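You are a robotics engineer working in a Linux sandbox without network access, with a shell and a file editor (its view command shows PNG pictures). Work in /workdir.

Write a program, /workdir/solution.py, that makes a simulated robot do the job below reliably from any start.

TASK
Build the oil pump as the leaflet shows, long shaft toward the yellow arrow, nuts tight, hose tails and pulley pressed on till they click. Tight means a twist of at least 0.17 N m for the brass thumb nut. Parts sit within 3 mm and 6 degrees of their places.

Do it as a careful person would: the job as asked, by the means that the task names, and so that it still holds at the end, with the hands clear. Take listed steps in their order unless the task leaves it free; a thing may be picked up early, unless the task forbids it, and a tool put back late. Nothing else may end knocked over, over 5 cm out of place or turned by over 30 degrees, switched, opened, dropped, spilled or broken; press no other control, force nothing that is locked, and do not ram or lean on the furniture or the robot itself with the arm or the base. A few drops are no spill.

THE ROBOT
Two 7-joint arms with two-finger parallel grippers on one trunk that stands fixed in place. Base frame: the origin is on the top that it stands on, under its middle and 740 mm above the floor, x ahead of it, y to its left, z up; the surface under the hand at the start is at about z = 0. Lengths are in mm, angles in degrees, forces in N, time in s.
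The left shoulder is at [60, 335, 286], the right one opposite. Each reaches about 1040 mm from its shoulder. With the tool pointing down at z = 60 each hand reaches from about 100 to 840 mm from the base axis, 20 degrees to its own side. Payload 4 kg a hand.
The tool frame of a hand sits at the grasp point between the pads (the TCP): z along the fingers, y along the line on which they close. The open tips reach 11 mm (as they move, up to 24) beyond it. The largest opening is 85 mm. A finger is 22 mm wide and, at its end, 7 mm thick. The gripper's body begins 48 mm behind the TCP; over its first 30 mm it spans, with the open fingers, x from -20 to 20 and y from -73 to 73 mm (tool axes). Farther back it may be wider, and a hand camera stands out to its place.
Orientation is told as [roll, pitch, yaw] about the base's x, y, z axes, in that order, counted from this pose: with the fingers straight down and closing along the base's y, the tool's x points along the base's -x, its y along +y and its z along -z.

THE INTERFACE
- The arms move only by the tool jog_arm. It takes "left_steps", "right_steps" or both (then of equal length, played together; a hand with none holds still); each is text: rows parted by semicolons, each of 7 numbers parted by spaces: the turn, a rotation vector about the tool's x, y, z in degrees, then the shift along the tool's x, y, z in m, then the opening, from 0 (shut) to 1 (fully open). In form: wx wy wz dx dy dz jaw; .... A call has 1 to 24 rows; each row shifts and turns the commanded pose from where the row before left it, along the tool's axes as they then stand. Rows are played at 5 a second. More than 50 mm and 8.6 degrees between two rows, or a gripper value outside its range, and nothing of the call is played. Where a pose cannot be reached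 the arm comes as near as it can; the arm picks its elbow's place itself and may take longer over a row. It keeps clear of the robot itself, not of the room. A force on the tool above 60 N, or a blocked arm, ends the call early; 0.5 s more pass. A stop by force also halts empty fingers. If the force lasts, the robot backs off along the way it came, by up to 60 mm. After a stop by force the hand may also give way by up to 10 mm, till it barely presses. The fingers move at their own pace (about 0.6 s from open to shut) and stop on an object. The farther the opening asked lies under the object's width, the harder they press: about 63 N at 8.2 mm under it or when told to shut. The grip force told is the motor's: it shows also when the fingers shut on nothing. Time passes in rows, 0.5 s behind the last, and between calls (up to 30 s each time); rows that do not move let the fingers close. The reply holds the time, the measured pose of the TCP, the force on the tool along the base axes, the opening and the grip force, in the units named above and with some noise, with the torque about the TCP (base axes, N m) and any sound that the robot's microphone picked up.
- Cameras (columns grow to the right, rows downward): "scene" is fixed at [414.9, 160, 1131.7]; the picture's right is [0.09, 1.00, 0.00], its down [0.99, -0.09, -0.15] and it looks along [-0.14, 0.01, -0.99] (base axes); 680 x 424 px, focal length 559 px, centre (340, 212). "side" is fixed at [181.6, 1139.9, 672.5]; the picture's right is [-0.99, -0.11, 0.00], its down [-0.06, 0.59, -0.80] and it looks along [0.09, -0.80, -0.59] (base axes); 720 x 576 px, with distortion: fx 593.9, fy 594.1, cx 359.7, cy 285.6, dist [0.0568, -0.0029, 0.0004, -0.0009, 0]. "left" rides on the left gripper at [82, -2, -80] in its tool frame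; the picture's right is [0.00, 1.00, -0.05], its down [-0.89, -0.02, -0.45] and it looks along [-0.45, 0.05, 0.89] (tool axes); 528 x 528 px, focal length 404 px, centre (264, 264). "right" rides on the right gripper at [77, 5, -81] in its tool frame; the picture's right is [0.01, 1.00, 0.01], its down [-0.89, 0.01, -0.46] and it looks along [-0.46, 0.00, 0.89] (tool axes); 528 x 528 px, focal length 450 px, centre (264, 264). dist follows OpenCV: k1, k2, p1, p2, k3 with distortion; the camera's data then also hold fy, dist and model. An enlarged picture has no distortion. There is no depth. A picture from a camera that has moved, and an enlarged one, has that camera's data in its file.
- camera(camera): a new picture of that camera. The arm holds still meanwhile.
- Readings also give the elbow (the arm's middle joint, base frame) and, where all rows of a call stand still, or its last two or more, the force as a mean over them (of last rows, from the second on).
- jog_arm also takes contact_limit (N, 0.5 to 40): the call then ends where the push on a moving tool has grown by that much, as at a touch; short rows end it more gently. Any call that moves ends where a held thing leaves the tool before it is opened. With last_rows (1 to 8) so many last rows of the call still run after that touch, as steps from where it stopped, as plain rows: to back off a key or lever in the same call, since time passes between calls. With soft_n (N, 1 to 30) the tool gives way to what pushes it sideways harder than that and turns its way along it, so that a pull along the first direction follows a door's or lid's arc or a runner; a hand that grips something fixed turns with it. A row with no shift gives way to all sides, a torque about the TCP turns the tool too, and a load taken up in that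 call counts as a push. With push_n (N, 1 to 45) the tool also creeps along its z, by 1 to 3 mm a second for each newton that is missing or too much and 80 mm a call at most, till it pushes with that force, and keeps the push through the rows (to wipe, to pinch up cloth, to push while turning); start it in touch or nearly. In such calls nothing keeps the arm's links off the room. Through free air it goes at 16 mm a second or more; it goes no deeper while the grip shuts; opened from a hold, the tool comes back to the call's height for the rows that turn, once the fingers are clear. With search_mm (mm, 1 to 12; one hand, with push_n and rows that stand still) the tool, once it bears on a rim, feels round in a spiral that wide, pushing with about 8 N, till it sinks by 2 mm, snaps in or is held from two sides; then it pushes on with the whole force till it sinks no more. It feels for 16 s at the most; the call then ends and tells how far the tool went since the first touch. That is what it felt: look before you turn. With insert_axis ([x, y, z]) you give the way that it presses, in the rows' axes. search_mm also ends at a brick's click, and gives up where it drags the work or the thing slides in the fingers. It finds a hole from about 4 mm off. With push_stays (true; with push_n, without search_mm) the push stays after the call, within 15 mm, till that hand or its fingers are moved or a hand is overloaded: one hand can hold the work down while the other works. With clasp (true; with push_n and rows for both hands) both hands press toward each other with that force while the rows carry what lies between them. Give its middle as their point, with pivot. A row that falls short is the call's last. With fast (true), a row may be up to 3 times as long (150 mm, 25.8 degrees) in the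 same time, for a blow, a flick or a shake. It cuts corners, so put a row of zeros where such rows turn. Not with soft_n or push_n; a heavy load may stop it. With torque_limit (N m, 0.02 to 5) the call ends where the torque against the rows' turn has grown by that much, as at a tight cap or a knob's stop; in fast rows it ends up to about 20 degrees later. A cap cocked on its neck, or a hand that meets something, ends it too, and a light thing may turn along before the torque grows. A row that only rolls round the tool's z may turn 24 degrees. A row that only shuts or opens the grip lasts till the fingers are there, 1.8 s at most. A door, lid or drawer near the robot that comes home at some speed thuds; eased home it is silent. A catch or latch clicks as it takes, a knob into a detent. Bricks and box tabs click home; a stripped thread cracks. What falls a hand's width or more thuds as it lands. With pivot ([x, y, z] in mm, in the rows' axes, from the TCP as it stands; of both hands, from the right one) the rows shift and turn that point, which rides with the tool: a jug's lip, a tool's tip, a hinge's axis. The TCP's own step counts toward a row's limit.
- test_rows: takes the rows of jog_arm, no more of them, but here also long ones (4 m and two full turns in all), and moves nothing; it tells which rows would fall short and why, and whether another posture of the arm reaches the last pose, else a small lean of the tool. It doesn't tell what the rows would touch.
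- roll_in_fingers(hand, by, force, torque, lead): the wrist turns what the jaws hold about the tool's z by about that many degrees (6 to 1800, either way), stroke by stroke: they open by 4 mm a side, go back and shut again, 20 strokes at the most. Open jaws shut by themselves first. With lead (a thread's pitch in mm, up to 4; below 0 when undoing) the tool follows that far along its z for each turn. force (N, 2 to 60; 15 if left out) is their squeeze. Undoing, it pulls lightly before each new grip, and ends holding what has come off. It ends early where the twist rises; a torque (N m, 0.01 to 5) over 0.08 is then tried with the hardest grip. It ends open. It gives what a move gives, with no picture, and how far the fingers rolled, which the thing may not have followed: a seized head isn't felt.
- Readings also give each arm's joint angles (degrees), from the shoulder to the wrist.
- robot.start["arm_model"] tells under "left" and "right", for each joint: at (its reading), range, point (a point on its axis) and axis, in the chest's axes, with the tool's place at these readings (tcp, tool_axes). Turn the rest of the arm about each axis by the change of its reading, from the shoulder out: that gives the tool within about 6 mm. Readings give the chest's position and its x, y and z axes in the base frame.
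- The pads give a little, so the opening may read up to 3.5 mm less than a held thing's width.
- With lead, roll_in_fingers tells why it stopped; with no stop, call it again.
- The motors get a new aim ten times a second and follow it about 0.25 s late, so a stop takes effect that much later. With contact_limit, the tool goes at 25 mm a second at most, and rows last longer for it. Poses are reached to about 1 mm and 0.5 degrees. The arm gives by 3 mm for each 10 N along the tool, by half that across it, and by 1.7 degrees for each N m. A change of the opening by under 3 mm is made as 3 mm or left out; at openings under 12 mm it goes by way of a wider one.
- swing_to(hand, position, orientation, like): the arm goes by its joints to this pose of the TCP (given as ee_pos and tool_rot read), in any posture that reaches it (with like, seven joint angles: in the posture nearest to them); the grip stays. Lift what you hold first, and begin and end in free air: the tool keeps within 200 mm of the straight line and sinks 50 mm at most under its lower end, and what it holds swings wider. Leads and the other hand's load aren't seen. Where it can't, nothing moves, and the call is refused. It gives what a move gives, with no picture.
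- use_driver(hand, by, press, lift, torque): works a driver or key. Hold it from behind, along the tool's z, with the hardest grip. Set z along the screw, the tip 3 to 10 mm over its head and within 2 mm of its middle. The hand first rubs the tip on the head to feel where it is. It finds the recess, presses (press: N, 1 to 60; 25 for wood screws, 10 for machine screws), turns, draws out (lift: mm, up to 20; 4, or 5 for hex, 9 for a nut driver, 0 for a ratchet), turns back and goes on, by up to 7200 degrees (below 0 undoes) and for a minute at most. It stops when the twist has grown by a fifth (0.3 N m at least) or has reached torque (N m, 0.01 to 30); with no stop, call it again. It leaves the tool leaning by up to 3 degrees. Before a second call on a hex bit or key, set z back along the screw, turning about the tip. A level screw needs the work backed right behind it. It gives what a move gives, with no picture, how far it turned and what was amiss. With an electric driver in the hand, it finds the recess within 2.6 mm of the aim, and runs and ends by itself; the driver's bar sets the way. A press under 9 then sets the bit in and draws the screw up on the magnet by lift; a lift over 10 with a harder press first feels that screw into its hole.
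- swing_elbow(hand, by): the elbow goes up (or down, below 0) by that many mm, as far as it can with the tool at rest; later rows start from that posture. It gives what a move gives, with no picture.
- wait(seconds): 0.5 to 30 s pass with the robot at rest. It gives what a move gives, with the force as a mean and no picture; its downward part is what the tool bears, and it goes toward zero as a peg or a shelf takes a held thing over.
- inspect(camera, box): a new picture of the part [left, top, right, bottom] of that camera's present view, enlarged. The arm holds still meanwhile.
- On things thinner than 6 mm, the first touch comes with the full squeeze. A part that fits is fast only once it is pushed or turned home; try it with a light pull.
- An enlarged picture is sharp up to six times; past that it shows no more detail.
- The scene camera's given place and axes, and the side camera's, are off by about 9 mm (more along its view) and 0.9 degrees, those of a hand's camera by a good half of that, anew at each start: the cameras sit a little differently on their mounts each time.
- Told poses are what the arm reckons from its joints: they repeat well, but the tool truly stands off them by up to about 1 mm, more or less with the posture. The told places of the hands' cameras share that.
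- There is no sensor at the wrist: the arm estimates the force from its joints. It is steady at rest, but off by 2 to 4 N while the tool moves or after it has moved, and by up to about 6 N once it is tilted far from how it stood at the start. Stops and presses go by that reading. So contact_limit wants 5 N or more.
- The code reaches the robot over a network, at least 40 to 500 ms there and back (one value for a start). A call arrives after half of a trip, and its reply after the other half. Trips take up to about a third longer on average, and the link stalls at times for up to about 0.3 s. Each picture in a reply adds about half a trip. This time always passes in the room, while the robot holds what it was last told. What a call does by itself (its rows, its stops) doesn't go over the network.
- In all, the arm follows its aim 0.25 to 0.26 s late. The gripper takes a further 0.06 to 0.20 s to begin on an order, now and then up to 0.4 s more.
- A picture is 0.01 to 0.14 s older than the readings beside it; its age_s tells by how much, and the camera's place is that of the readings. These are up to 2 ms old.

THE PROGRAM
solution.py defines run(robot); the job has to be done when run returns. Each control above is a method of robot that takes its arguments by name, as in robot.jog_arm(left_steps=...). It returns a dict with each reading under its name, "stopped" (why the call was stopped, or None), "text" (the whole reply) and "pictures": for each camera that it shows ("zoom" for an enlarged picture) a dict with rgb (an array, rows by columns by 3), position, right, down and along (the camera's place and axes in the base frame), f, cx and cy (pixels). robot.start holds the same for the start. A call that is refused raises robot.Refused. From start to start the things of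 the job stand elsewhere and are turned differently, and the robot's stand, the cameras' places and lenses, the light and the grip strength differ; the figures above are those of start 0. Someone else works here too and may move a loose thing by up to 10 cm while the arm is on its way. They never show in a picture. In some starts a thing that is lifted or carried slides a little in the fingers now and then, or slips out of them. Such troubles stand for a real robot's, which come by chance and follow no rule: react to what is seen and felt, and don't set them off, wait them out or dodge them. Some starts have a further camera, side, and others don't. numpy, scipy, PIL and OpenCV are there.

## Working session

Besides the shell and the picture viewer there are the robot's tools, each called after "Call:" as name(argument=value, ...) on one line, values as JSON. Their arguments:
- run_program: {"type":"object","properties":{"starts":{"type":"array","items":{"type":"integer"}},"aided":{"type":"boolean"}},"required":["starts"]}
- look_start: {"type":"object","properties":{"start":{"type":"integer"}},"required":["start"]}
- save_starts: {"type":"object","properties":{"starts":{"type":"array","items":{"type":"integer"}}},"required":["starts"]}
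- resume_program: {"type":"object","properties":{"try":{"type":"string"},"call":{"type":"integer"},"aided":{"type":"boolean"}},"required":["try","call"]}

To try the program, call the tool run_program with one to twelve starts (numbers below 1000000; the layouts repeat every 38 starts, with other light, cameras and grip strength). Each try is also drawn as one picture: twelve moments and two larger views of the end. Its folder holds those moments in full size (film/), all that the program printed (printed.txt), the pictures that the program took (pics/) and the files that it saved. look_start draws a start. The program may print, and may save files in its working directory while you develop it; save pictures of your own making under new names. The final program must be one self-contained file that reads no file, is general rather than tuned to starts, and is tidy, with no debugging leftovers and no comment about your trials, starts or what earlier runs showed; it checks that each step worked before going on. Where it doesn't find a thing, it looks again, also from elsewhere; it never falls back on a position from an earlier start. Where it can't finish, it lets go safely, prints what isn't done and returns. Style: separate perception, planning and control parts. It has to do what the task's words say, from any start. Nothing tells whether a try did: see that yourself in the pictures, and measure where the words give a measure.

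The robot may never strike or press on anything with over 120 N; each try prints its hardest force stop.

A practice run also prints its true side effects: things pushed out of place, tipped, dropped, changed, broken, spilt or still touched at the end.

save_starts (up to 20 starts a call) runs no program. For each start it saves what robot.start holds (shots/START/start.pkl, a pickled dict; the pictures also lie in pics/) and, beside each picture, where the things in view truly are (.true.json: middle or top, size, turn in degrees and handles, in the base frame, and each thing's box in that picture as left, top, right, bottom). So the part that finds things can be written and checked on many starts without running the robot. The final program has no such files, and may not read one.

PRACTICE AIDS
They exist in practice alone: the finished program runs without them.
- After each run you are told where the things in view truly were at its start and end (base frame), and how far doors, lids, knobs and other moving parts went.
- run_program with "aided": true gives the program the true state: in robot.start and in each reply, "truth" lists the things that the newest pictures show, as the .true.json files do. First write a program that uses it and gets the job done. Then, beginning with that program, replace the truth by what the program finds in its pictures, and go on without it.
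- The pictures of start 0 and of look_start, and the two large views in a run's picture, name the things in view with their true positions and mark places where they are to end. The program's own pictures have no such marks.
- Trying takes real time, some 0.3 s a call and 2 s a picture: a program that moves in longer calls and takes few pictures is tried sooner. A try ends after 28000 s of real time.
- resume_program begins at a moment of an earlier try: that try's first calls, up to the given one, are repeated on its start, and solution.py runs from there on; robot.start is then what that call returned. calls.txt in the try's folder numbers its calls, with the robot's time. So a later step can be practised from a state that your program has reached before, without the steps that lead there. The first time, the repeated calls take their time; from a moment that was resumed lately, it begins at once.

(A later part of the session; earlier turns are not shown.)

View /workdir/v/a.png

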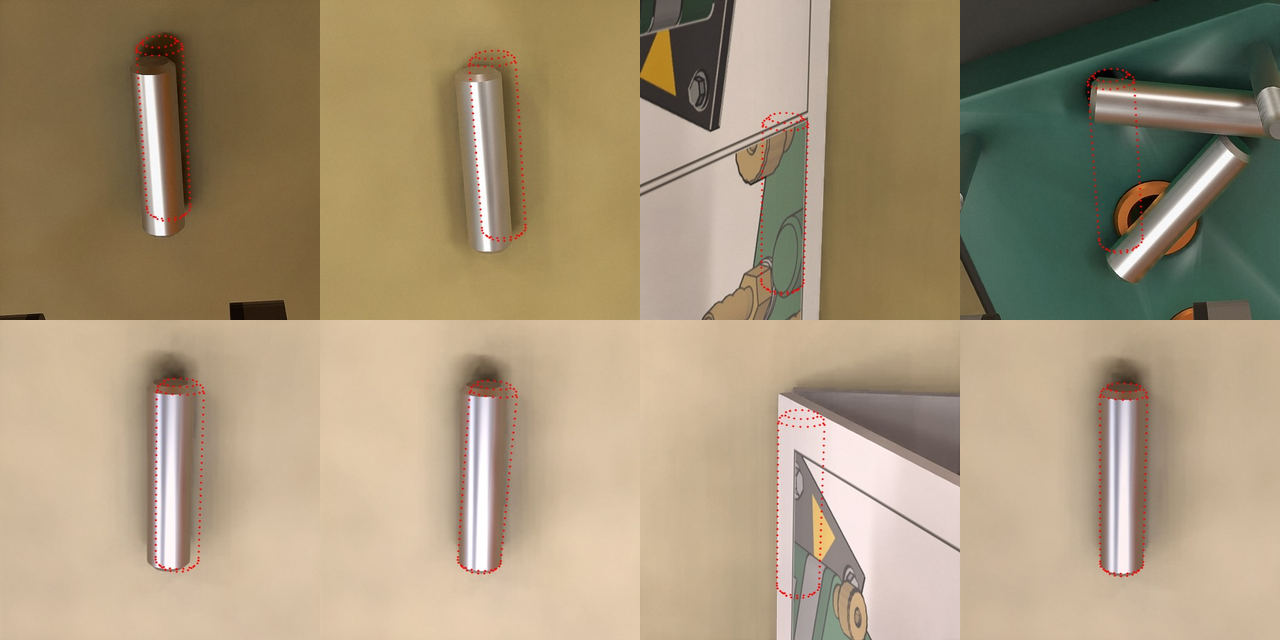

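```bash
cd /workdir && wc -l src/*.py dev/*.py && cat src/00_head.py src/10_shape.py src/15_parts.py
```

```text
   114 src/00_head.py
   170 src/10_shape.py
   275 src/15_parts.py
   174 src/20_view.py
    88 src/22_bench.py
   143 src/25_fit.py
   159 src/28_measure.py
   168 src/30_detect.py
    98 src/40_kin.py
    72 src/45_path.py
   432 src/50_plan.py
   210 src/60_arm.py
   153 src/70_cell.py
   366 src/80_job.py
    19 dev/b1.py
    19 dev/b2.py
     8 dev/b3.py
    38 dev/basic.py
    63 dev/collect.py
    71 dev/collect2.py
    16 dev/collect3.py
     5 dev/d1.py
    23 dev/d2.py
    26 dev/d3.py
    11 dev/d4.py
    19 dev/d5.py
    16 dev/d6.py
     6 dev/d7.py
    12 dev/d8.py
    97 dev/exp1.py
    39 dev/exp2.py
    32 dev/exp3.py
    44 dev/fake.py
    27 dev/log.py
    27 dev/m1.py
    17 dev/m2.py
    14 dev/m3.py
    64 dev/m4.py
    25 dev/m5.py
    12 dev/m6.py
    17 dev/p1.py
    21 dev/p2.py
    17 dev/p3.py
    14 dev/q1.py
    15 dev/q2.py
     5 dev/s1.py
     6 dev/s2.py
    24 dev/servo.py
    34 dev/servo2.py
    35 dev/servo3.py
    64 dev/tools.py
    48 dev/trace.py
  3672 total
"""Builds the gear oil pump of the leaflet with two arms.

Units are millimetres, degrees and newtons.  A pose is a 4 x 4 matrix.
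Layout of the file: geometry, part models, perception, planning, control, the job.
"""
import contextlib
import copy
import functools
import itertools
from dataclasses import dataclass

import cv2
import numpy as np
from scipy import ndimage
from scipy.optimize import least_squares
from scipy.spatial.transform import Rotation

# ======================================================================================
# Geometry
# ======================================================================================

X, Y, Z = np.eye(3)
HANDS = ("left", "right")
TOOL_DOWN = np.diag([-1.0, 1.0, -1.0])


def rating(option):
    """The cost or merit at the head of a tuple."""
    return option[0]


def unit(v):
    v = np.asarray(v, float)
    return v / np.maximum(np.linalg.norm(v, axis=-1, keepdims=True), 1e-12)


def wrap(angle, period=360.0):
    return (angle + period / 2) % period - period / 2


def heading(v):
    return np.degrees(np.arctan2(v[1], v[0]))


def level(angle):
    """The level unit vector(s) with this heading."""
    a = np.radians(angle)
    return np.stack([np.cos(a), np.sin(a), np.zeros_like(a)], axis=-1)


def angle_between(a, b):
    return np.degrees(np.arccos(np.clip(unit(a) @ unit(b), -1, 1)))


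def turn(axis, angle=None):
    """Rotation matrix about an axis, or of a rotation vector given in degrees."""
    vector = np.asarray(axis, float) if angle is None else unit(axis) * angle
    return cv2.Rodrigues(np.radians(vector))[0]


def turn_vector(rotation):
    return Rotation.from_matrix(rotation).as_rotvec(degrees=True)


def turn_onto(a, b):
    """The shortest rotation that takes direction a to direction b."""
    axis = np.cross(a, b)
    if np.linalg.norm(axis) < 1e-9:
        axis = np.cross(a, X if abs(a[0]) < 0.9 else Y)
    return turn(axis, angle_between(a, b))


def pose(position=(0, 0, 0), rotation=None):
    result = np.eye(4)
    result[:3, 3] = position
    if rotation is not None:
        result[:3, :3] = rotation
    return result


def inverse(frame):
    rotation = frame[:3, :3].T
    return pose(-rotation @ frame[:3, 3], rotation)


def apply(frame, points):
    return np.asarray(points, float) @ frame[:3, :3].T + frame[:3, 3]


def shifted(frame, offset):
    return pose(frame[:3, 3] + offset, frame[:3, :3])


def spun(tool, centre, angle):
    """A pose turned about the vertical through a point."""
    return pose(centre, turn(Z * angle)) @ shifted(tool, -centre)


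def nudge(change):
    """The pose for three shifts and a rotation vector."""
    return pose(change[:3], turn(change[3:6]))


def gap(a, b):
    """Distance and angle between two poses."""
    cosine = (np.trace(a[:3, :3].T @ b[:3, :3]) - 1) / 2
    return np.linalg.norm(a[:3, 3] - b[:3, 3]), np.degrees(np.arccos(np.clip(cosine, -1, 1)))


def blend(a, b, share):
    rotation = a[:3, :3] @ turn(turn_vector(a[:3, :3].T @ b[:3, :3]) * share)
    return pose(a[:3, 3] + share * (b[:3, 3] - a[:3, 3]), rotation)


# ======================================================================================
# Models: convex solids and the edges that a camera sees on them
# ======================================================================================

def circle(radius, z, at=(0, 0), count=None):
    count = count or int(np.clip(4 * radius, 16, 48))
    return level(np.arange(count) * 360 / count) * radius + (*at, z)


def rectangle(half_x, half_y, z, rounding=0.0):
    """Corners of a level rectangle, anticlockwise."""
    arc = np.linspace(0, 90, 5) if rounding else np.zeros(1)
    return np.vstack([level(90 * k + arc) * rounding + (sx * (half_x - rounding), sy * (half_y - rounding), z)
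                      for k, (sx, sy) in enumerate(((1, 1), (-1, 1), (-1, -1), (1, -1)))])


class Shape:
    """A rigid thing in its own frame, at nominal size."""

    def __init__(self, spacing=1.5):
        self.spacing = spacing
        self.edges = np.zeros((0, 6))     # point and tangent
        self.cones = np.zeros((0, 5))     # axis x and y, height, radius, slope: round faces, for their outlines
        self.planes = np.zeros((0, 4))    # outward normal and offset, solid by solid
        self.firsts = []                  # each solid's first plane
        self.skin = np.zeros((0, 3))      # the solids' corners
        self.rims = []                    # each solid's first corner

    def ring(self, radius, z, at=(0, 0), keep=None):
        points = circle(radius, z, at)
        rows = np.hstack([points, unit(np.cross(Z, points - (*at, z)))])
        self.edges = np.vstack([self.edges, rows if keep is None else rows[keep(points)]])

    def line(self, *corners):
        for a, b in itertools.pairwise(np.array(corners, float)):
            count = max(1, round(np.linalg.norm(b - a) / self.spacing))
            points = a + np.outer((np.arange(count) + 0.5) / count, b - a)
            self.edges = np.vstack([self.edges, np.hstack([points, np.tile(unit(b - a), (count, 1))])])

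    def loop(self, corners):
        self.line(*corners, corners[0])

    def solid(self, lower, upper):
        """A convex solid between two level, anticlockwise polygons with parallel sides."""
        normals = unit(np.cross(np.roll(lower, -1, 0) - lower, upper - lower))
        sides = np.column_stack([normals, (normals * lower).sum(1)])
        self.firsts.append(len(self.planes))
        self.rims.append(len(self.skin))
        self.planes = np.vstack([self.planes, sides, (0, 0, -1, -lower[0, 2]), (0, 0, 1, upper[0, 2])])
        self.skin = np.vstack([self.skin, lower, upper])

    def prism(self, corners, top):
        self.solid(corners, corners * (1, 1, 0) + Z * top)

    def revolve(self, profile, at=(0, 0), rings=True):
        """A turned body, from (radius, height) pairs in rising order."""
        for radius, z in profile if rings else ():
            self.ring(radius, z, at)
        for (r0, z0), (r1, z1) in itertools.pairwise(profile):
            if z1 > z0:
                self.solid(circle(r0, z0, at, 16), circle(r1, z1, at, 16))
                count = max(1, round((z1 - z0) / self.spacing))
                rows = [(*at, z0 + t * (z1 - z0), r0 + t * (r1 - r0), (r1 - r0) / (z1 - z0))
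                        for t in (np.arange(count) + 0.5) / count]
                self.cones = np.vstack([self.cones, rows])

    def include(self, other, frame):
        """Adds another shape, standing upright at this pose."""
        rotation = frame[:3, :3].T
        normals = other.planes[:, :3] @ rotation
        self.firsts += [len(self.planes) + first for first in other.firsts]
        self.rims += [len(self.skin) + first for first in other.rims]
        self.planes = np.vstack([self.planes, np.column_stack([normals, other.planes[:, 3] + normals @ frame[:3, 3]])])
        self.edges = np.vstack([self.edges,
                                np.hstack([apply(frame, other.edges[:, :3]), other.edges[:, 3:] @ rotation])])
        self.cones = np.vstack([self.cones, np.hstack([apply(frame, other.cones[:, :3]), other.cones[:, 3:]])])
        self.skin = np.vstack([self.skin, apply(frame, other.skin)])

    def outline(self, eye):
        """Rows of point and tangent: the edges and the round faces' outlines that show from the eye."""
        rows = [self.edges]
        centre, radius, slope = self.cones[:, :3], self.cones[:, 3], self.cones[:, 4]
        sight = eye - centre
        cosine = (radius + slope * sight[:, 2]) / np.maximum(np.hypot(sight[:, 0], sight[:, 1]), 1e-6)
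        for side in (-1, 1):
            outward = level(heading(sight.T) + side * np.degrees(np.arccos(np.clip(cosine, -1, 1))))
            grazing = np.hstack([centre + outward * radius[:, None], unit(Z + outward * slope[:, None])])
            rows.append(grazing[abs(cosine) < 0.95])
        rows = np.vstack(rows)
        return rows[~self.hides(rows[:, :3], eye)]

    def hides(self, points, eye, grow=-0.08):
        """Which points have one of the solids, grown by so much, between them and the eye."""
        normals = self.planes[:, :3].T.astype(np.float32)
        room = (self.planes[:, 3] + grow).astype(np.float32) - points.astype(np.float32) @ normals
        speed = (eye - points).astype(np.float32) @ normals + np.float32(1e-9)
        crossing = room / speed
        enter = np.maximum.reduceat(np.where(speed < 0, crossing, 0), self.firsts, axis=1)
        leave = np.minimum.reduceat(np.where(speed > 0, crossing, 1), self.firsts, axis=1)
        return (enter < leave).any(1)

    def distance(self, points):
        """A lower bound of each point's distance from the solids; negative inside."""
        beyond = points @ self.planes[:, :3].T - self.planes[:, 3]
        return np.maximum.reduceat(beyond, self.firsts, axis=1).min(1)

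    def surface(self):
        """Points spread over the rims and edges, one to a cell of 3 mm."""
        points = np.vstack([self.skin, self.edges[:, :3]])
        return points[np.unique(np.rint(points / 3), axis=0, return_index=True)[1]]

    def middle(self):
        return (self.skin.min(0) + self.skin.max(0)) / 2

    def reach(self):
        return np.linalg.norm(self.skin - self.middle, axis=1).max()


@dataclass(eq=False)
class Body:
    """A shape somewhere in the world."""
    kind: str
    pose: np.ndarray
    scale: float = 1.0
    score: float = 0.0
    shape: Shape = None
    lead: float = 0.0         # how much better it suits the pictures than a thing of another kind

    def __post_init__(self):
        self.shape = self.shape or SHAPES[self.kind]

    def at(self, new_pose):
        return Body(self.kind, new_pose, self.scale, self.score, self.shape)

    def world(self, points):
        return apply(self.pose, np.asarray(points, float) * self.scale)

    def local(self, points):
        return (np.asarray(points, float) - self.pose[:3, 3]) @ self.pose[:3, :3] / self.scale

    @property
    def middle(self):
        return self.world(self.shape.middle)

    @property
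    def axis(self):
        return self.pose[:3, 2]

    @property
    def reach(self):
        return self.shape.reach * self.scale

    @property
    def skin(self):
        return self.world(self.shape.skin)

    def distance(self, points):
        return self.shape.distance(self.local(points)) * self.scale

    def clearance(self, other):
        return min(self.distance(other.world(other.shape.surface)).min(),
                   other.distance(self.world(self.shape.surface)).min())

    def hides(self, points, eye, grow=-0.08):
        return self.shape.hides(self.local(points), self.local(eye), grow)


# The pump's frame: origin in the middle of the base's top face, x toward the yellow arrow.
# A loose part's frame: origin in the middle of its underside, z up as it sits in the pump.
SHAFTS = ((18, 0), (-18, 0))
DOWELS = ((52, 0), (-52, 0))
STUDS = ((50, 34), (-50, -34), (50, -34), (-50, 34))
PORTS = ((0, 32), (0, -32))
BASE_HEIGHT, PLATE_HEIGHT, STUD_TOP = 33.0, 6.0, 41.0
CASE_TOP, COVER_TOP, PORT_TOP = 20.0, 30.0, 33.0
GEARS, TOOTH_PITCH = ("long gear", "short gear"), 36.0
BLOCK_HEIGHT, BLOCK_SOCKET = 18.0, 13.0


def arrow_shape():
    shape, plate = Shape(4.0), PLATE_HEIGHT - BASE_HEIGHT
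    corners = np.array([(67.6, 0, plate), (98.7, -18.5, plate), (98.7, 18.5, plate)])
    shape.prism(corners, plate + 1.8)
    shape.loop(corners + 1.8 * Z)
    return shape


def bolts_shape():
    """The base's studs, and the bolts that hold its plate down."""
    shape, plate = Shape(4.0), PLATE_HEIGHT - BASE_HEIGHT
    for at in STUDS:
        shape.revolve([(3, 0), (3, STUD_TOP - 1)], at, rings=False)
        shape.ring(2, STUD_TOP, at)
        bolt = np.sign(at) * (90, 43)
        shape.ring(8.55, plate + 2.8, bolt)
        shape.prism(circle(8.5, plate, bolt, 12), plate + 2.8)
        shape.prism(circle(6, plate, bolt, 12), plate + 7)
    return shape


def base_shape():
    shape, plate = Shape(4.0), PLATE_HEIGHT - BASE_HEIGHT
    shape.prism(rectangle(105, 58, -BASE_HEIGHT), plate)
    shape.loop(rectangle(105, 58, plate))
    shape.prism(rectangle(61, 45, plate, 8), 0)
    shape.loop(rectangle(61.1, 45.1, 0, 8))
    for radius, places in ((10.15, SHAFTS), (5.05, DOWELS)):
        for at in places:
            shape.ring(radius, 0, at)
    shape.include(arrow_shape(), pose())
    shape.include(bolts_shape(), pose())
    return shape


def block_shape():
    shape = Shape(5.0)
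    shape.prism(rectangle(115, 52, 0), BLOCK_HEIGHT)
    shape.loop(rectangle(115, 52, BLOCK_HEIGHT))
    shape.loop(rectangle(115, 52, 0))
    return shape


def turned_shape(profile, bore=None):
    shape = Shape()
    shape.revolve(profile)
    for _, z in (profile[0], profile[-1]) if bore else ():
        shape.ring(bore, z)
    return shape


def gear_shape(upper_shaft):
    shape, bottom, top = Shape(), 13.0, 32.85
    shape.revolve([(4.8, 0), (6, 1.2), (6, bottom)])
    shape.revolve([(13.6, bottom), (13.6, top)], rings=False)
    shape.revolve([(6, top)] + upper_shaft)
    face = np.array([(13.5, -1.58, 0), (17, -1.97, 0), (19.2, -1.32, 0), (21.14, 0, 0)])
    flank = np.array([(13.2, -2.33, 0), (17, -2.72, 0), (19.4, -2.07, 0), (21.6, -0.7, 0)])
    face, flank = np.vstack([face, face[-2::-1] * (1, -1, 1)]), np.vstack([flank, flank[::-1] * (1, -1, 1)])
    for z in (bottom, top):
        shape.ring(13.6, z, keep=lambda p: abs(wrap(heading(p.T), TOOTH_PITCH)) > 10)
    for angle in np.arange(0, 360, TOOTH_PITCH):
        spin = turn(Z, angle).T
        shape.prism(flank @ spin + Z * (bottom + 1), top - 1)
        for z in (bottom, top):
            shape.line(*(face @ spin + Z * z))
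        for corner in flank[3:5] @ spin:
            shape.line(corner + Z * (bottom + 1), corner + Z * (top - 1))
    return shape


def flange_shape(height):
    """The outline and the holes that the case and the cover share."""
    shape = Shape(4.0)
    shape.prism(rectangle(61, 45, 0, 8), height)
    for z in (0, height):
        shape.loop(rectangle(61, 45, z, 8))
        for radius, places in ((3.65, STUDS), (5.2, DOWELS)):
            for at in places:
                shape.ring(radius, z, at)
    return shape


def case_shape():
    shape = flange_shape(CASE_TOP)
    slot = np.array([(7.1, 21, 0), (7.1, 35.3, 0), (2.9, 39.2, 0), (-2.9, 39.2, 0), (-7.1, 35.3, 0), (-7.1, 21, 0)])
    for z, side in itertools.product((0, CASE_TOP), (1, -1)):
        shape.ring(22.75, z, (18 * side, 0), keep=lambda p: p[:, 0] * side > 7.5)
        shape.line(*(slot * side + Z * z))
    return shape


def cover_shape():
    shape = flange_shape(10)
    for at in SHAFTS:
        shape.revolve([(12.9, 10), (12.9, 25), (12.1, 25.8)], at)
        shape.ring(6.4, 0, at)
    shape.ring(6.4, 25.8, SHAFTS[0])
    for at in PORTS:
        shape.revolve([(10.4, 10), (10.4, 12.6)], at)
        shape.ring(6.4, 13, at)
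    return shape


def tail_shape():
    shape = Shape()
    shape.revolve([(4.2, 0), (5.5, 1.45), (5.5, 4.05), (5.5, 5.95), (5.5, 11)])
    hexagon = circle(17 / np.sqrt(3), 11, count=6) @ turn(Z, 30).T
    shape.prism(hexagon, 20)
    shape.loop(hexagon)
    shape.loop(hexagon + Z * 9)
    for corner in hexagon:
        shape.line(corner, corner + Z * 9)
    shape.revolve([(5.12, 20)] + [(r, z) for z in (24.9, 30.9, 36.9) for r in (5.12, 6.47)] + [(5.12, 42.4)])
    return shape


SHAPES = {
    "base": base_shape(),
    "arrow": arrow_shape(),
    "bolts": bolts_shape(),
    "block": block_shape(),
    "bush": turned_shape([(9.2, 0), (10, 0.8), (10, 13.1), (9.2, 13.9)], bore=7.0),
    "dowel": turned_shape([(3.7, 0), (5, 1.3), (5, 40.7), (3.7, 42)]),
    "case": case_shape(),
    "long gear": gear_shape([(6, 73.45), (5.55, 73.9), (4, 73.9), (4, 84.9), (2.9, 86)]),
    "short gear": gear_shape([(6, 44.7), (4.8, 45.9)]),
    "cover": cover_shape(),
    "nut": turned_shape([(7.25, 0), (7.8, 0.55), (7.8, 9.7), (12.5, 9.7), (12.5, 20.05), (11.65, 20.9)], bore=4.1),
    "hose tail": tail_shape(),
    "pulley": turned_shape([(24, 0), (24, 3), (17.5, 7), (17.5, 9), (24, 13), (24, 16)], bore=4.2),
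}


@dataclass(frozen=True)
class Pinch:
    """A place to grip, in the part's frame.  The fingers stay above `floor`."""
    point: tuple
    width: float
    floor: float
    across: tuple = None      # the closing direction; None on a round part
    most_tilt: float = 60.0
    shoulder: float = 0.0     # radius of what sticks out under the floor
    surcharge: float = 0.0


@dataclass(frozen=True)
class Part:
    name: str
    period: float             # turn about its axis after which it is the same; 0 if round
    reversible: bool          # the same upside down
    pinches: tuple
    places: tuple             # where it goes in the pump
    home: float               # height of its underside when it is seated
    mouth: float              # and when it first meets what guides it
    crowns: tuple             # points on its top to press on, in its own frame
    fit: str                  # "loose", "tight", "snap" or "thread"

    @property
    def release(self):
        """The height down to which the fingers can take it."""
        return max(self.home, 1 - self.pinches[0].floor)


CASE_WALLS = tuple([Pinch((x, y, 12), 25.1, 4, (0, 1, 0), 15) for x in (18, -18) for y in (32.45, -32.45)]
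                   + [Pinch((x, 0, 12), 23.1, 4, (1, 0, 0), 15) for x in (49.45, -49.45)])

# In the leaflet's order.
PARTS = {
    "bush": Part("bronze bush", 0, True, (Pinch((0, 0, 11.5), 20, 7), Pinch((0, 0, 9), 20, 1.5, surcharge=90)),
                 SHAFTS, -13.9, 0, ((0, 0, 13.9),), "tight"),
    "dowel": Part("dowel pin", 0, True, (Pinch((0, 0, 34), 10, 16),),
                  DOWELS, -14, 0, ((0, 0, 42),), "tight"),
    "case": Part("gear case", 180, True, CASE_WALLS,
                 ((0, 0),), 0, STUD_TOP, ((20, 32, 20), (-20, -32, 20)), "loose"),
    "long gear": Part("long shaft gear", TOOTH_PITCH, False,
                      (Pinch((0, 0, 48), 12, 37, shoulder=22), Pinch((0, 0, 64), 12, 37, shoulder=22, surcharge=10)),
                      SHAFTS[:1], -13, CASE_TOP - 13, ((0, 0, 86),), "loose"),
    "short gear": Part("short shaft gear", TOOTH_PITCH, True, (Pinch((0, 0, 41), 12, 34.5, shoulder=22),),
                       SHAFTS[1:], -13, CASE_TOP - 13, ((0, 0, 45.9),), "loose"),
    "cover": Part("pump cover", 360, False,
                  (Pinch((0, 0, 19), 61.8, 12, (1, 0, 0), 45, 45), Pinch((-18, 0, 20), 25.8, 14, (0, 1, 0), 30, 60, 40)),
                  ((0, 0),), CASE_TOP, 73, ((-18, 0, 25.8),), "loose"),
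    "nut": Part("brass thumb nut", 0, False, (Pinch((0, 0, 16), 25, 9),),
                STUDS, COVER_TOP, STUD_TOP, ((0, 0, 20.9),), "thread"),
    "hose tail": Part("hose tail", 60, False,
                      (Pinch((0, 0, 34), 12.9, 21, shoulder=10),
                       Pinch((0, 0, 15.5), 18.5, -np.inf, most_tilt=40, surcharge=30),
                       Pinch((0, 0, 3.5), 18.5, -np.inf, most_tilt=10, surcharge=60)),
                      PORTS, PORT_TOP - 11, PORT_TOP, ((0, 0, 42.4),), "snap"),
    "pulley": Part("belt pulley", 0, True, (Pinch((0, 0, 8), 48, 1),),
                   SHAFTS[:1], 61, 73, ((0, 0, 16),), "snap"),
}

# The tilts at which things come to rest.
USUAL_TILTS = dict.fromkeys(["block", *PARTS], (0,)) | {"hose tail": (96,)}
ODD_TILTS = {"bush": (90,), "dowel": (90,), "long gear": (40, 90, 108), "short gear": (40, 90), "cover": (180,),
             "nut": (63, 90, 180), "hose tail": (0, 72), "pulley": (90,)}

WIDEST = 85.0
PAD_HALF, PAD_CORNER = 11.0, 4.0


def fingertip(opening):
    """How far the fingertips reach beyond the TCP: they swing on parallel links."""
    return np.sqrt(57.15 ** 2 - (opening / 2 - 4.9) ** 2) - 32


@functools.cache
def gripper_shape(opening, whole):
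    """The fingers and their links in the tool frame; the whole hand has its body and cameras too."""
    shape, tip, inner = Shape(6.0), fingertip(opening), opening / 2
    boxes = []
    if whole:
        shape.solid(rectangle(20, max(66, inner + 34), tip - 86), rectangle(20, inner + 34, tip - 50))
        shape.loop(rectangle(20, inner + 34, tip - 50))
        boxes = [(0, 0, 20, max(66, inner + 34), -95, tip - 86), (0, 0, 42, 42, -200, -80), (-44, 0, 12, 17, -126, -82),
                 (82, 0, 22, 21, -120, -74), (40, 0, 40, 45, -180, -130)]
    for side in (1, -1):
        for half, thick, low, high in ((PAD_HALF, 7, 0, 6.5), (PAD_HALF, 13.5, 6.5, 40), (14, 32, 40, 60)):
            boxes.append((0, side * (inner + thick / 2), half, thick / 2, tip - high, tip - low))
    for x, y, half_x, half_y, back, front in boxes:
        shape.prism(rectangle(half_x, half_y, back) + (x, y, 0), front)
        shape.loop(rectangle(half_x, half_y, front) + (x, y, 0))
    return shape


def gripper(tool, opening, whole=True):
    return Body("gripper", tool, shape=gripper_shape(round(opening), whole))


def pads_shape(opening):
    """The edges of the finger pads that a hand's own camera sees."""
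    shape, tip = Shape(0.7), fingertip(opening)
    for side in (1, -1):
        face, rubber, back = side * (opening / 2 + np.array([0, 1.55, 6.6]))
        shape.prism(rectangle(PAD_HALF, 3.3, tip - 38) + Y * (face + back) / 2, tip - PAD_CORNER)
        for x, y in ((PAD_HALF, face), (PAD_HALF, rubber), (PAD_HALF, back), (-PAD_HALF, face)):
            shape.line((x, y, tip - 34), (x, y, tip - 5))
        shape.line((10.28, face, tip - 1.71), (10.28, back, tip - 1.71))
        shape.line((PAD_HALF, back, tip - 38), (PAD_HALF, face, tip - 38), (-PAD_HALF, face, tip - 38))
    return shape


def mast():
    """The foot and the pole of the robot's camera mast."""
    foot, pole = Shape(), Shape(10.0)
    foot.revolve([(54, -12), (54, 6), (49, 6), (49, 55), (35, 62), (35, 84)])
    foot.prism(rectangle(96, 26, 84) - 28 * X, 110)
    foot.loop(rectangle(96, 26, 110) - 28 * X)
    pole.solid(circle(20, 110, (-12, 0), 8), circle(20, 850, (-160, 0), 8))
    pole.line((8, 0, 110), (-140, 0, 850))
    return [Body("robot", pose(), shape=shape) for shape in (foot, pole)]


def column(shoulder):
    """The part of an arm that stands still."""
    shape = Shape()
    shape.prism(rectangle(52, 52, -12), 3)
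    shape.revolve([(48, 3), (48, 60), (48, 120), (50, 180), (62, 240), (62, 335)])
    return Body("robot", pose(shoulder * (1, 1, 0)), shape=shape)
```

```bash
cd /workdir && cat src/60_arm.py src/45_path.py
```

```text
# ======================================================================================
# Control
# ======================================================================================

class Setback(Exception):
    """A step did not work out and has to be tried anew."""


class Dropped(Setback):
    """The part has left the fingers."""

    def __init__(self, body):
        super().__init__(f"the {PARTS[body.kind].name} slipped out of the fingers")
        self.body = body


@dataclass
class Load:
    """A part in the fingers."""
    body: Body                # in the tool's frame, as the camera sees it
    bias: np.ndarray          # from there to where it truly is
    width: float

    @property
    def pose(self):
        return self.body.pose @ self.bias


class Arm:
    """One arm with its gripper and camera."""

    def __init__(self, robot, hand):
        self.robot, self.hand = robot, hand
        self.kinematics = Kinematics(robot.start, hand)
        self.jaw, self.load, self.clicks = WIDEST, None, 0
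        self._read(robot.start)
        self.aim = self.pose      # the commanded pose, from which the tool hangs as on a spring
        self.correction = np.eye(4)
        self.lens = View(robot.start["pictures"][hand])
        self.mount = inverse(self.pose) @ self.lens.told
        self.lens.usable = ~self.lens.cover([self.fingers()], 4)
        self.pump_pose = None     # where this arm reckons the pump to be
        self.shunned = []         # tool poses that did not work

    def _read(self, reply):
        rotation = Rotation.from_euler("xyz", reply[f"{self.hand}_tool_rot"], degrees=True).as_matrix()
        self.pose = pose(reply[f"{self.hand}_ee_pos"], rotation @ TOOL_DOWN)
        self.joints = np.array(reply[f"{self.hand}_joint angles"], float)
        self.force = np.array(reply[f"{self.hand}_force"], float)
        self.moment = np.array(reply[f"{self.hand}_moment"], float)
        self.opening = float(reply[f"{self.hand}_opening"])
        self.stopped = reply["stopped"]
        self.clicks += any(sound in reply["text"].partition("heard:")[2] for sound in ("snap", "click"))

    def call(self, control, path=(), **arguments):
        """Gives an order that moves the aim along a path, and notices if the part in the fingers gets lost."""
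        self._read(getattr(self.robot, control)(**arguments))
        if self.stopped:
            self.aim = nearest_on(path, self.pose) if "line" in self.stopped else self.pose
        elif path:
            self.aim = path[-1]
        if self.load and self.opening < self.load.width - 2.5:
            load, self.load = self.load, None
            self.grip(0)
            if self.opening < 3:
                raise Dropped(load.body.at(self.pose @ load.pose))
            self.load = Load(load.body, load.bias, self.opening)

    def play(self, poses, **options):
        """Aims at one tool pose after the other, one to a row.  Tells whether all rows were played."""
        for k in range(0, len(poses), 24):
            path, rows = [self.aim] + poses[k:k + 24], []
            for a, b in itertools.pairwise(path):
                step = inverse(a) @ b
                numbers = (*turn_vector(step[:3, :3]), *step[:3, 3] / 1000, self.jaw / WIDEST)
                rows.append(" ".join(f"{number:.6f}" for number in numbers))
            self.call("jog_arm", path, **{f"{self.hand}_steps": "; ".join(rows)}, **options)
            if self.stopped or max(gap(self.pose, self.aim)) > 15:
                return False
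        return True

    def reckon(self):
        """In free air the tool is at its aim but for a little play; this keeps the two from drifting apart."""
        self.aim = blend(self.aim, self.pose, 0.4 if max(gap(self.aim, self.pose)) < 1.5 else 1.0)

    def move(self, goal, step=ROW_MM):
        self.play(straight(self.aim, goal, step) + [goal])
        self.reckon()

    def approach(self, goal, step, force):
        """Moves toward a pose until a touch of this force.  Tells whether it got there."""
        return self.play(straight(self.aim, goal, step), contact_limit=force) and gap(self.pose, goal)[0] < 2.5

    def rest(self):
        self.call("wait", seconds=0.5)

    def swing(self, goal):
        """Goes to a pose joint by joint, which also sets the elbow upright.  Tells whether it could."""
        angles = Rotation.from_matrix(goal[:3, :3] @ TOOL_DOWN).as_euler("xyz", degrees=True)
        try:
            self.call("swing_to", [self.aim, goal], hand=self.hand, position=goal[:3, 3].round(2).tolist(),
                      orientation=angles.round(2).tolist(), like=self.kinematics.posture(goal).round(1).tolist())
        except self.robot.Refused:
            return False
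        return not self.stopped

    def travel(self, route):
        """Follows a route: by rows, or by swings if rows would tip the elbow over.  Tells whether it arrived."""
        goal, height = route.goal, route.height
        path = transit(self.kinematics, self.joints, self.aim, goal, height, route.tuck)
        if not self.kinematics.keeps_elbow_up(self.joints, path):
            height += 40
            if self.pose[2, 3] < height - 5:
                self.move(raised(self.pose, height))
            for waypoint in swing_stages(self.kinematics, self.joints, path, height):
                if not self.swing(waypoint):
                    break
            path = transit(self.kinematics, self.joints, self.aim, goal, height,
                           route.tuck * (gap(self.pose, raised(goal, height))[0] > 100))
        arrived = self.play(path + [goal])
        self.reckon()
        if arrived and max(gap(self.aim, goal)) > 2:
            self.move(goal, 12)
        return gap(self.pose, goal)[0] < 5

    def grip(self, opening):
        self.jaw = float(np.clip(opening, 0, WIDEST))
        self.play([self.aim])

    def rise(self, distance):
        self.move(shifted(self.pose, distance * Z), 20)

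    def relax(self):
        """Takes all force off the tool."""
        if max(gap(self.aim, self.pose)) > 1:
            self.play(straight(self.aim, self.pose, 8))

    def wiggle(self, centre, radius, swing):
        """Bears down lightly while the tool circles, and swings to and fro about a point."""
        start = shifted(self.aim, Z * (self.pose[2, 3] - self.aim[2, 3]))
        tools = [shifted(spun(start, centre, swing * np.sin(2 * phase)), radius * np.sin(phase) * level(344 * phase))
                 for phase in np.linspace(0, np.pi, 24)]
        self.play([bearing_down(self.kinematics, tool, 3) for tool in tools])
        self.relax()

    def press(self, force, done):
        """Presses straight down ever harder, up to this force, until `done()`; then eases off."""
        self.relax()
        start, idle, trim = self.pose, self.force, np.zeros(3)
        for _ in range(20):
            push, moved = self.force - idle, (self.pose - start)[:3, 3]
            if done() or push[2] > force or np.linalg.norm(self.force) > 52:
                break
            trim += (0.4 * (push - np.clip(push, -1, 1)) - 0.5 * moved) * (1, 1, 0)
            lead = self.pose[2, 3] - self.aim[2, 3] + min(4.0, 1.2 + (force - push[2]) / 3)
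            self.play([bearing_down(self.kinematics, shifted(start, trim + moved * Z), lead)] * 2)
        self.relax()

    def roll(self, angle, step=ROLL_DEGREES, **options):
        """Turns the tool about its own axis.  Tells whether it got all the way."""
        angles = np.linspace(0, angle, 1 + int(np.ceil(abs(angle) / step)))[1:]
        return self.play([self.aim @ pose(rotation=turn(Z * part)) for part in angles], **options)

    def fingers(self):
        return gripper(self.pose, self.opening, whole=False)

    def held(self):
        return self.load.body.at(self.pose @ self.load.pose)

    def let_go(self):
        """Opens the fingers, and lifts them clear of the part."""
        top = self.held().skin[:, 2].max()
        self.relax()
        self.load = None
        self.grip(self.opening + 8)
        self.rise(max(45, top + 15 - self.fingers().skin[:, 2].min()))

    def look(self, point=None, radius=None):
        """A new view from the hand: the whole picture, or enlarged round a point."""
        if point is None:
            return View(self.robot.camera(camera=self.hand)["pictures"][self.hand], self.correction)
        lens = self.lens.seen_from(self.pose @ self.mount @ self.correction)
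        size = min(lens.usable.shape)
        half = int(np.clip(radius * lens.pixels_per_mm(point), size / 12, size / 2))
        u, v = np.clip(lens.project(point), half, size - half).astype(int).tolist()
        return self._enlarged([u - half, v - half, u + half, v + half])

    def look_sharply(self):
        """The whole picture at twice the detail."""
        size = min(self.lens.usable.shape)
        side = size * 6 // 11
        corners = itertools.product((0, size - side), repeat=2)
        tiles = [self._enlarged([u, v, u + side, v + side]) for u, v in corners]
        return stitched(self.look(), tiles)

    def _enlarged(self, box):
        return View(self.robot.inspect(camera=self.hand, box=box)["pictures"]["zoom"], self.correction)

    def spheres(self):
        return self.kinematics.spheres(self.joints)

    def distrust(self, tool):
        """The cost of a pose near which things have gone wrong."""
        return 40 * sum(d < 20 and a < 35 for d, a in (gap(tool, shunned) for shunned in self.shunned))

    def reluctance(self, tool):
        """The cost of bringing this hand to a pose from where it is."""
        return self.distrust(tool) + abs(self.kinematics.posture(tool) - self.joints).max() / 40


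ROW_MM, ROW_DEGREES, ROLL_DEGREES = 46.0, 8.4, 20.0
HOVER = 90.0              # how far behind a grasp the hand stops to look


def straight(a, b, step=ROW_MM):
    """Poses from a (left out) to b, one for each row."""
    distance, angle = gap(a, b)
    count = max(1, int(np.ceil(max(distance / step, angle / ROW_DEGREES))))
    return [blend(a, b, k / count) for k in range(1, count + 1)]


def paced(poses):
    """Resamples a dense path into rows, with a short last one to settle on."""
    cost = np.cumsum([0] + [max(d / ROW_MM, a / ROW_DEGREES) + 1e-6
                            for d, a in map(gap, poses, poses[1:])])
    ease = min(0.3, cost[-1] / 2)
    marks = np.r_[np.linspace(0, cost[-1] - ease, int(np.ceil(cost[-1] - ease)) + 1)[1:], cost[-1]]
    places = np.interp(marks, cost, np.arange(len(poses)))
    steps = np.minimum(places.astype(int), len(poses) - 2)
    return [blend(poses[k], poses[k + 1], place - k) for k, place in zip(steps, places)]


def raised(tool, height):
    return shifted(tool, Z * max(0.0, height - tool[2, 3]))


def nearest_on(path, tool):
    between = [blend(a, b, share) for a, b in itertools.pairwise(path) for share in np.linspace(0, 1, 21)]
    return min(between, key=lambda other: np.hypot(*gap(other, tool)))


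def bearing_down(kinematics, tool, lead):
    """The aim, so many mm lower, with which a tool presses straight down: the arm gives outward as well as up."""
    outward = (tool[:3, 3] - kinematics.shoulder) * (1, 1, 0)
    return shifted(tool, -lead * (Z + outward / max(1100.0, np.linalg.norm(outward) / 0.42)))


def transit(kinematics, joints, start, goal, height, tuck=0.0):
    """A path that rises to `height`, swings round the shoulder with the elbow up, and sinks onto the goal.

    Halfway it is drawn toward the shoulder by the share `tuck` of its reach beyond the folded arm's.
    """
    first, last = raised(start, height), raised(goal, height)
    begin, end = kinematics.posture(first), kinematics.posture(last)
    if begin[5] * joints[5] < 0:
        begin = begin * (1, 1, 1, 1, 1, -1, 1) + (0, 0, 0, 0, 180, 0, 180)
    begin = joints + wrap(begin - joints)
    offsets = [inverse(kinematics.forward(q)[0]) @ p for q, p in ((begin, first), (end, last))]
    middle = []
    for share in np.linspace(0, 1, 3 + int(np.abs(end - begin).max() / 8)):
        tool = kinematics.forward(begin + share * (end - begin))[0] @ blend(*offsets, share)
        line = first[2, 3] + share * (last[2, 3] - first[2, 3])
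        outward = (tool[:3, 3] - kinematics.shoulder) * (1, 1, 0)
        inward = tuck * np.sin(np.pi * share) * max(0.0, np.linalg.norm(outward) - 290)
        middle.append(shifted(raised(tool, line), -inward * unit(outward)))
    return paced([start] + middle + [goal])


def swing_stages(kinematics, joints, path, height):
    """Poses along a path, so close that swings from one to the next stay near it."""
    tools = [raised(tool, height) for tool in path]
    points = np.array([tool[:3, 3] for tool in tools])
    for count in range(1, 6):
        stages = [tools[max(0, len(tools) * k // count - 1)] for k in range(1, count + 1)]
        pairs = list(itertools.pairwise([joints] + [kinematics.posture(stage) for stage in stages]))
        halfway = [kinematics.forward((a + b) / 2)[0][:3, 3] for a, b in pairs]
        strays = [np.linalg.norm(points - point, axis=1).min() for point in halfway]
        if max(abs(a[0] - b[0]) for a, b in pairs) < 90 and max(strays[count > 1:]) < 40:
            break
    return stages
```

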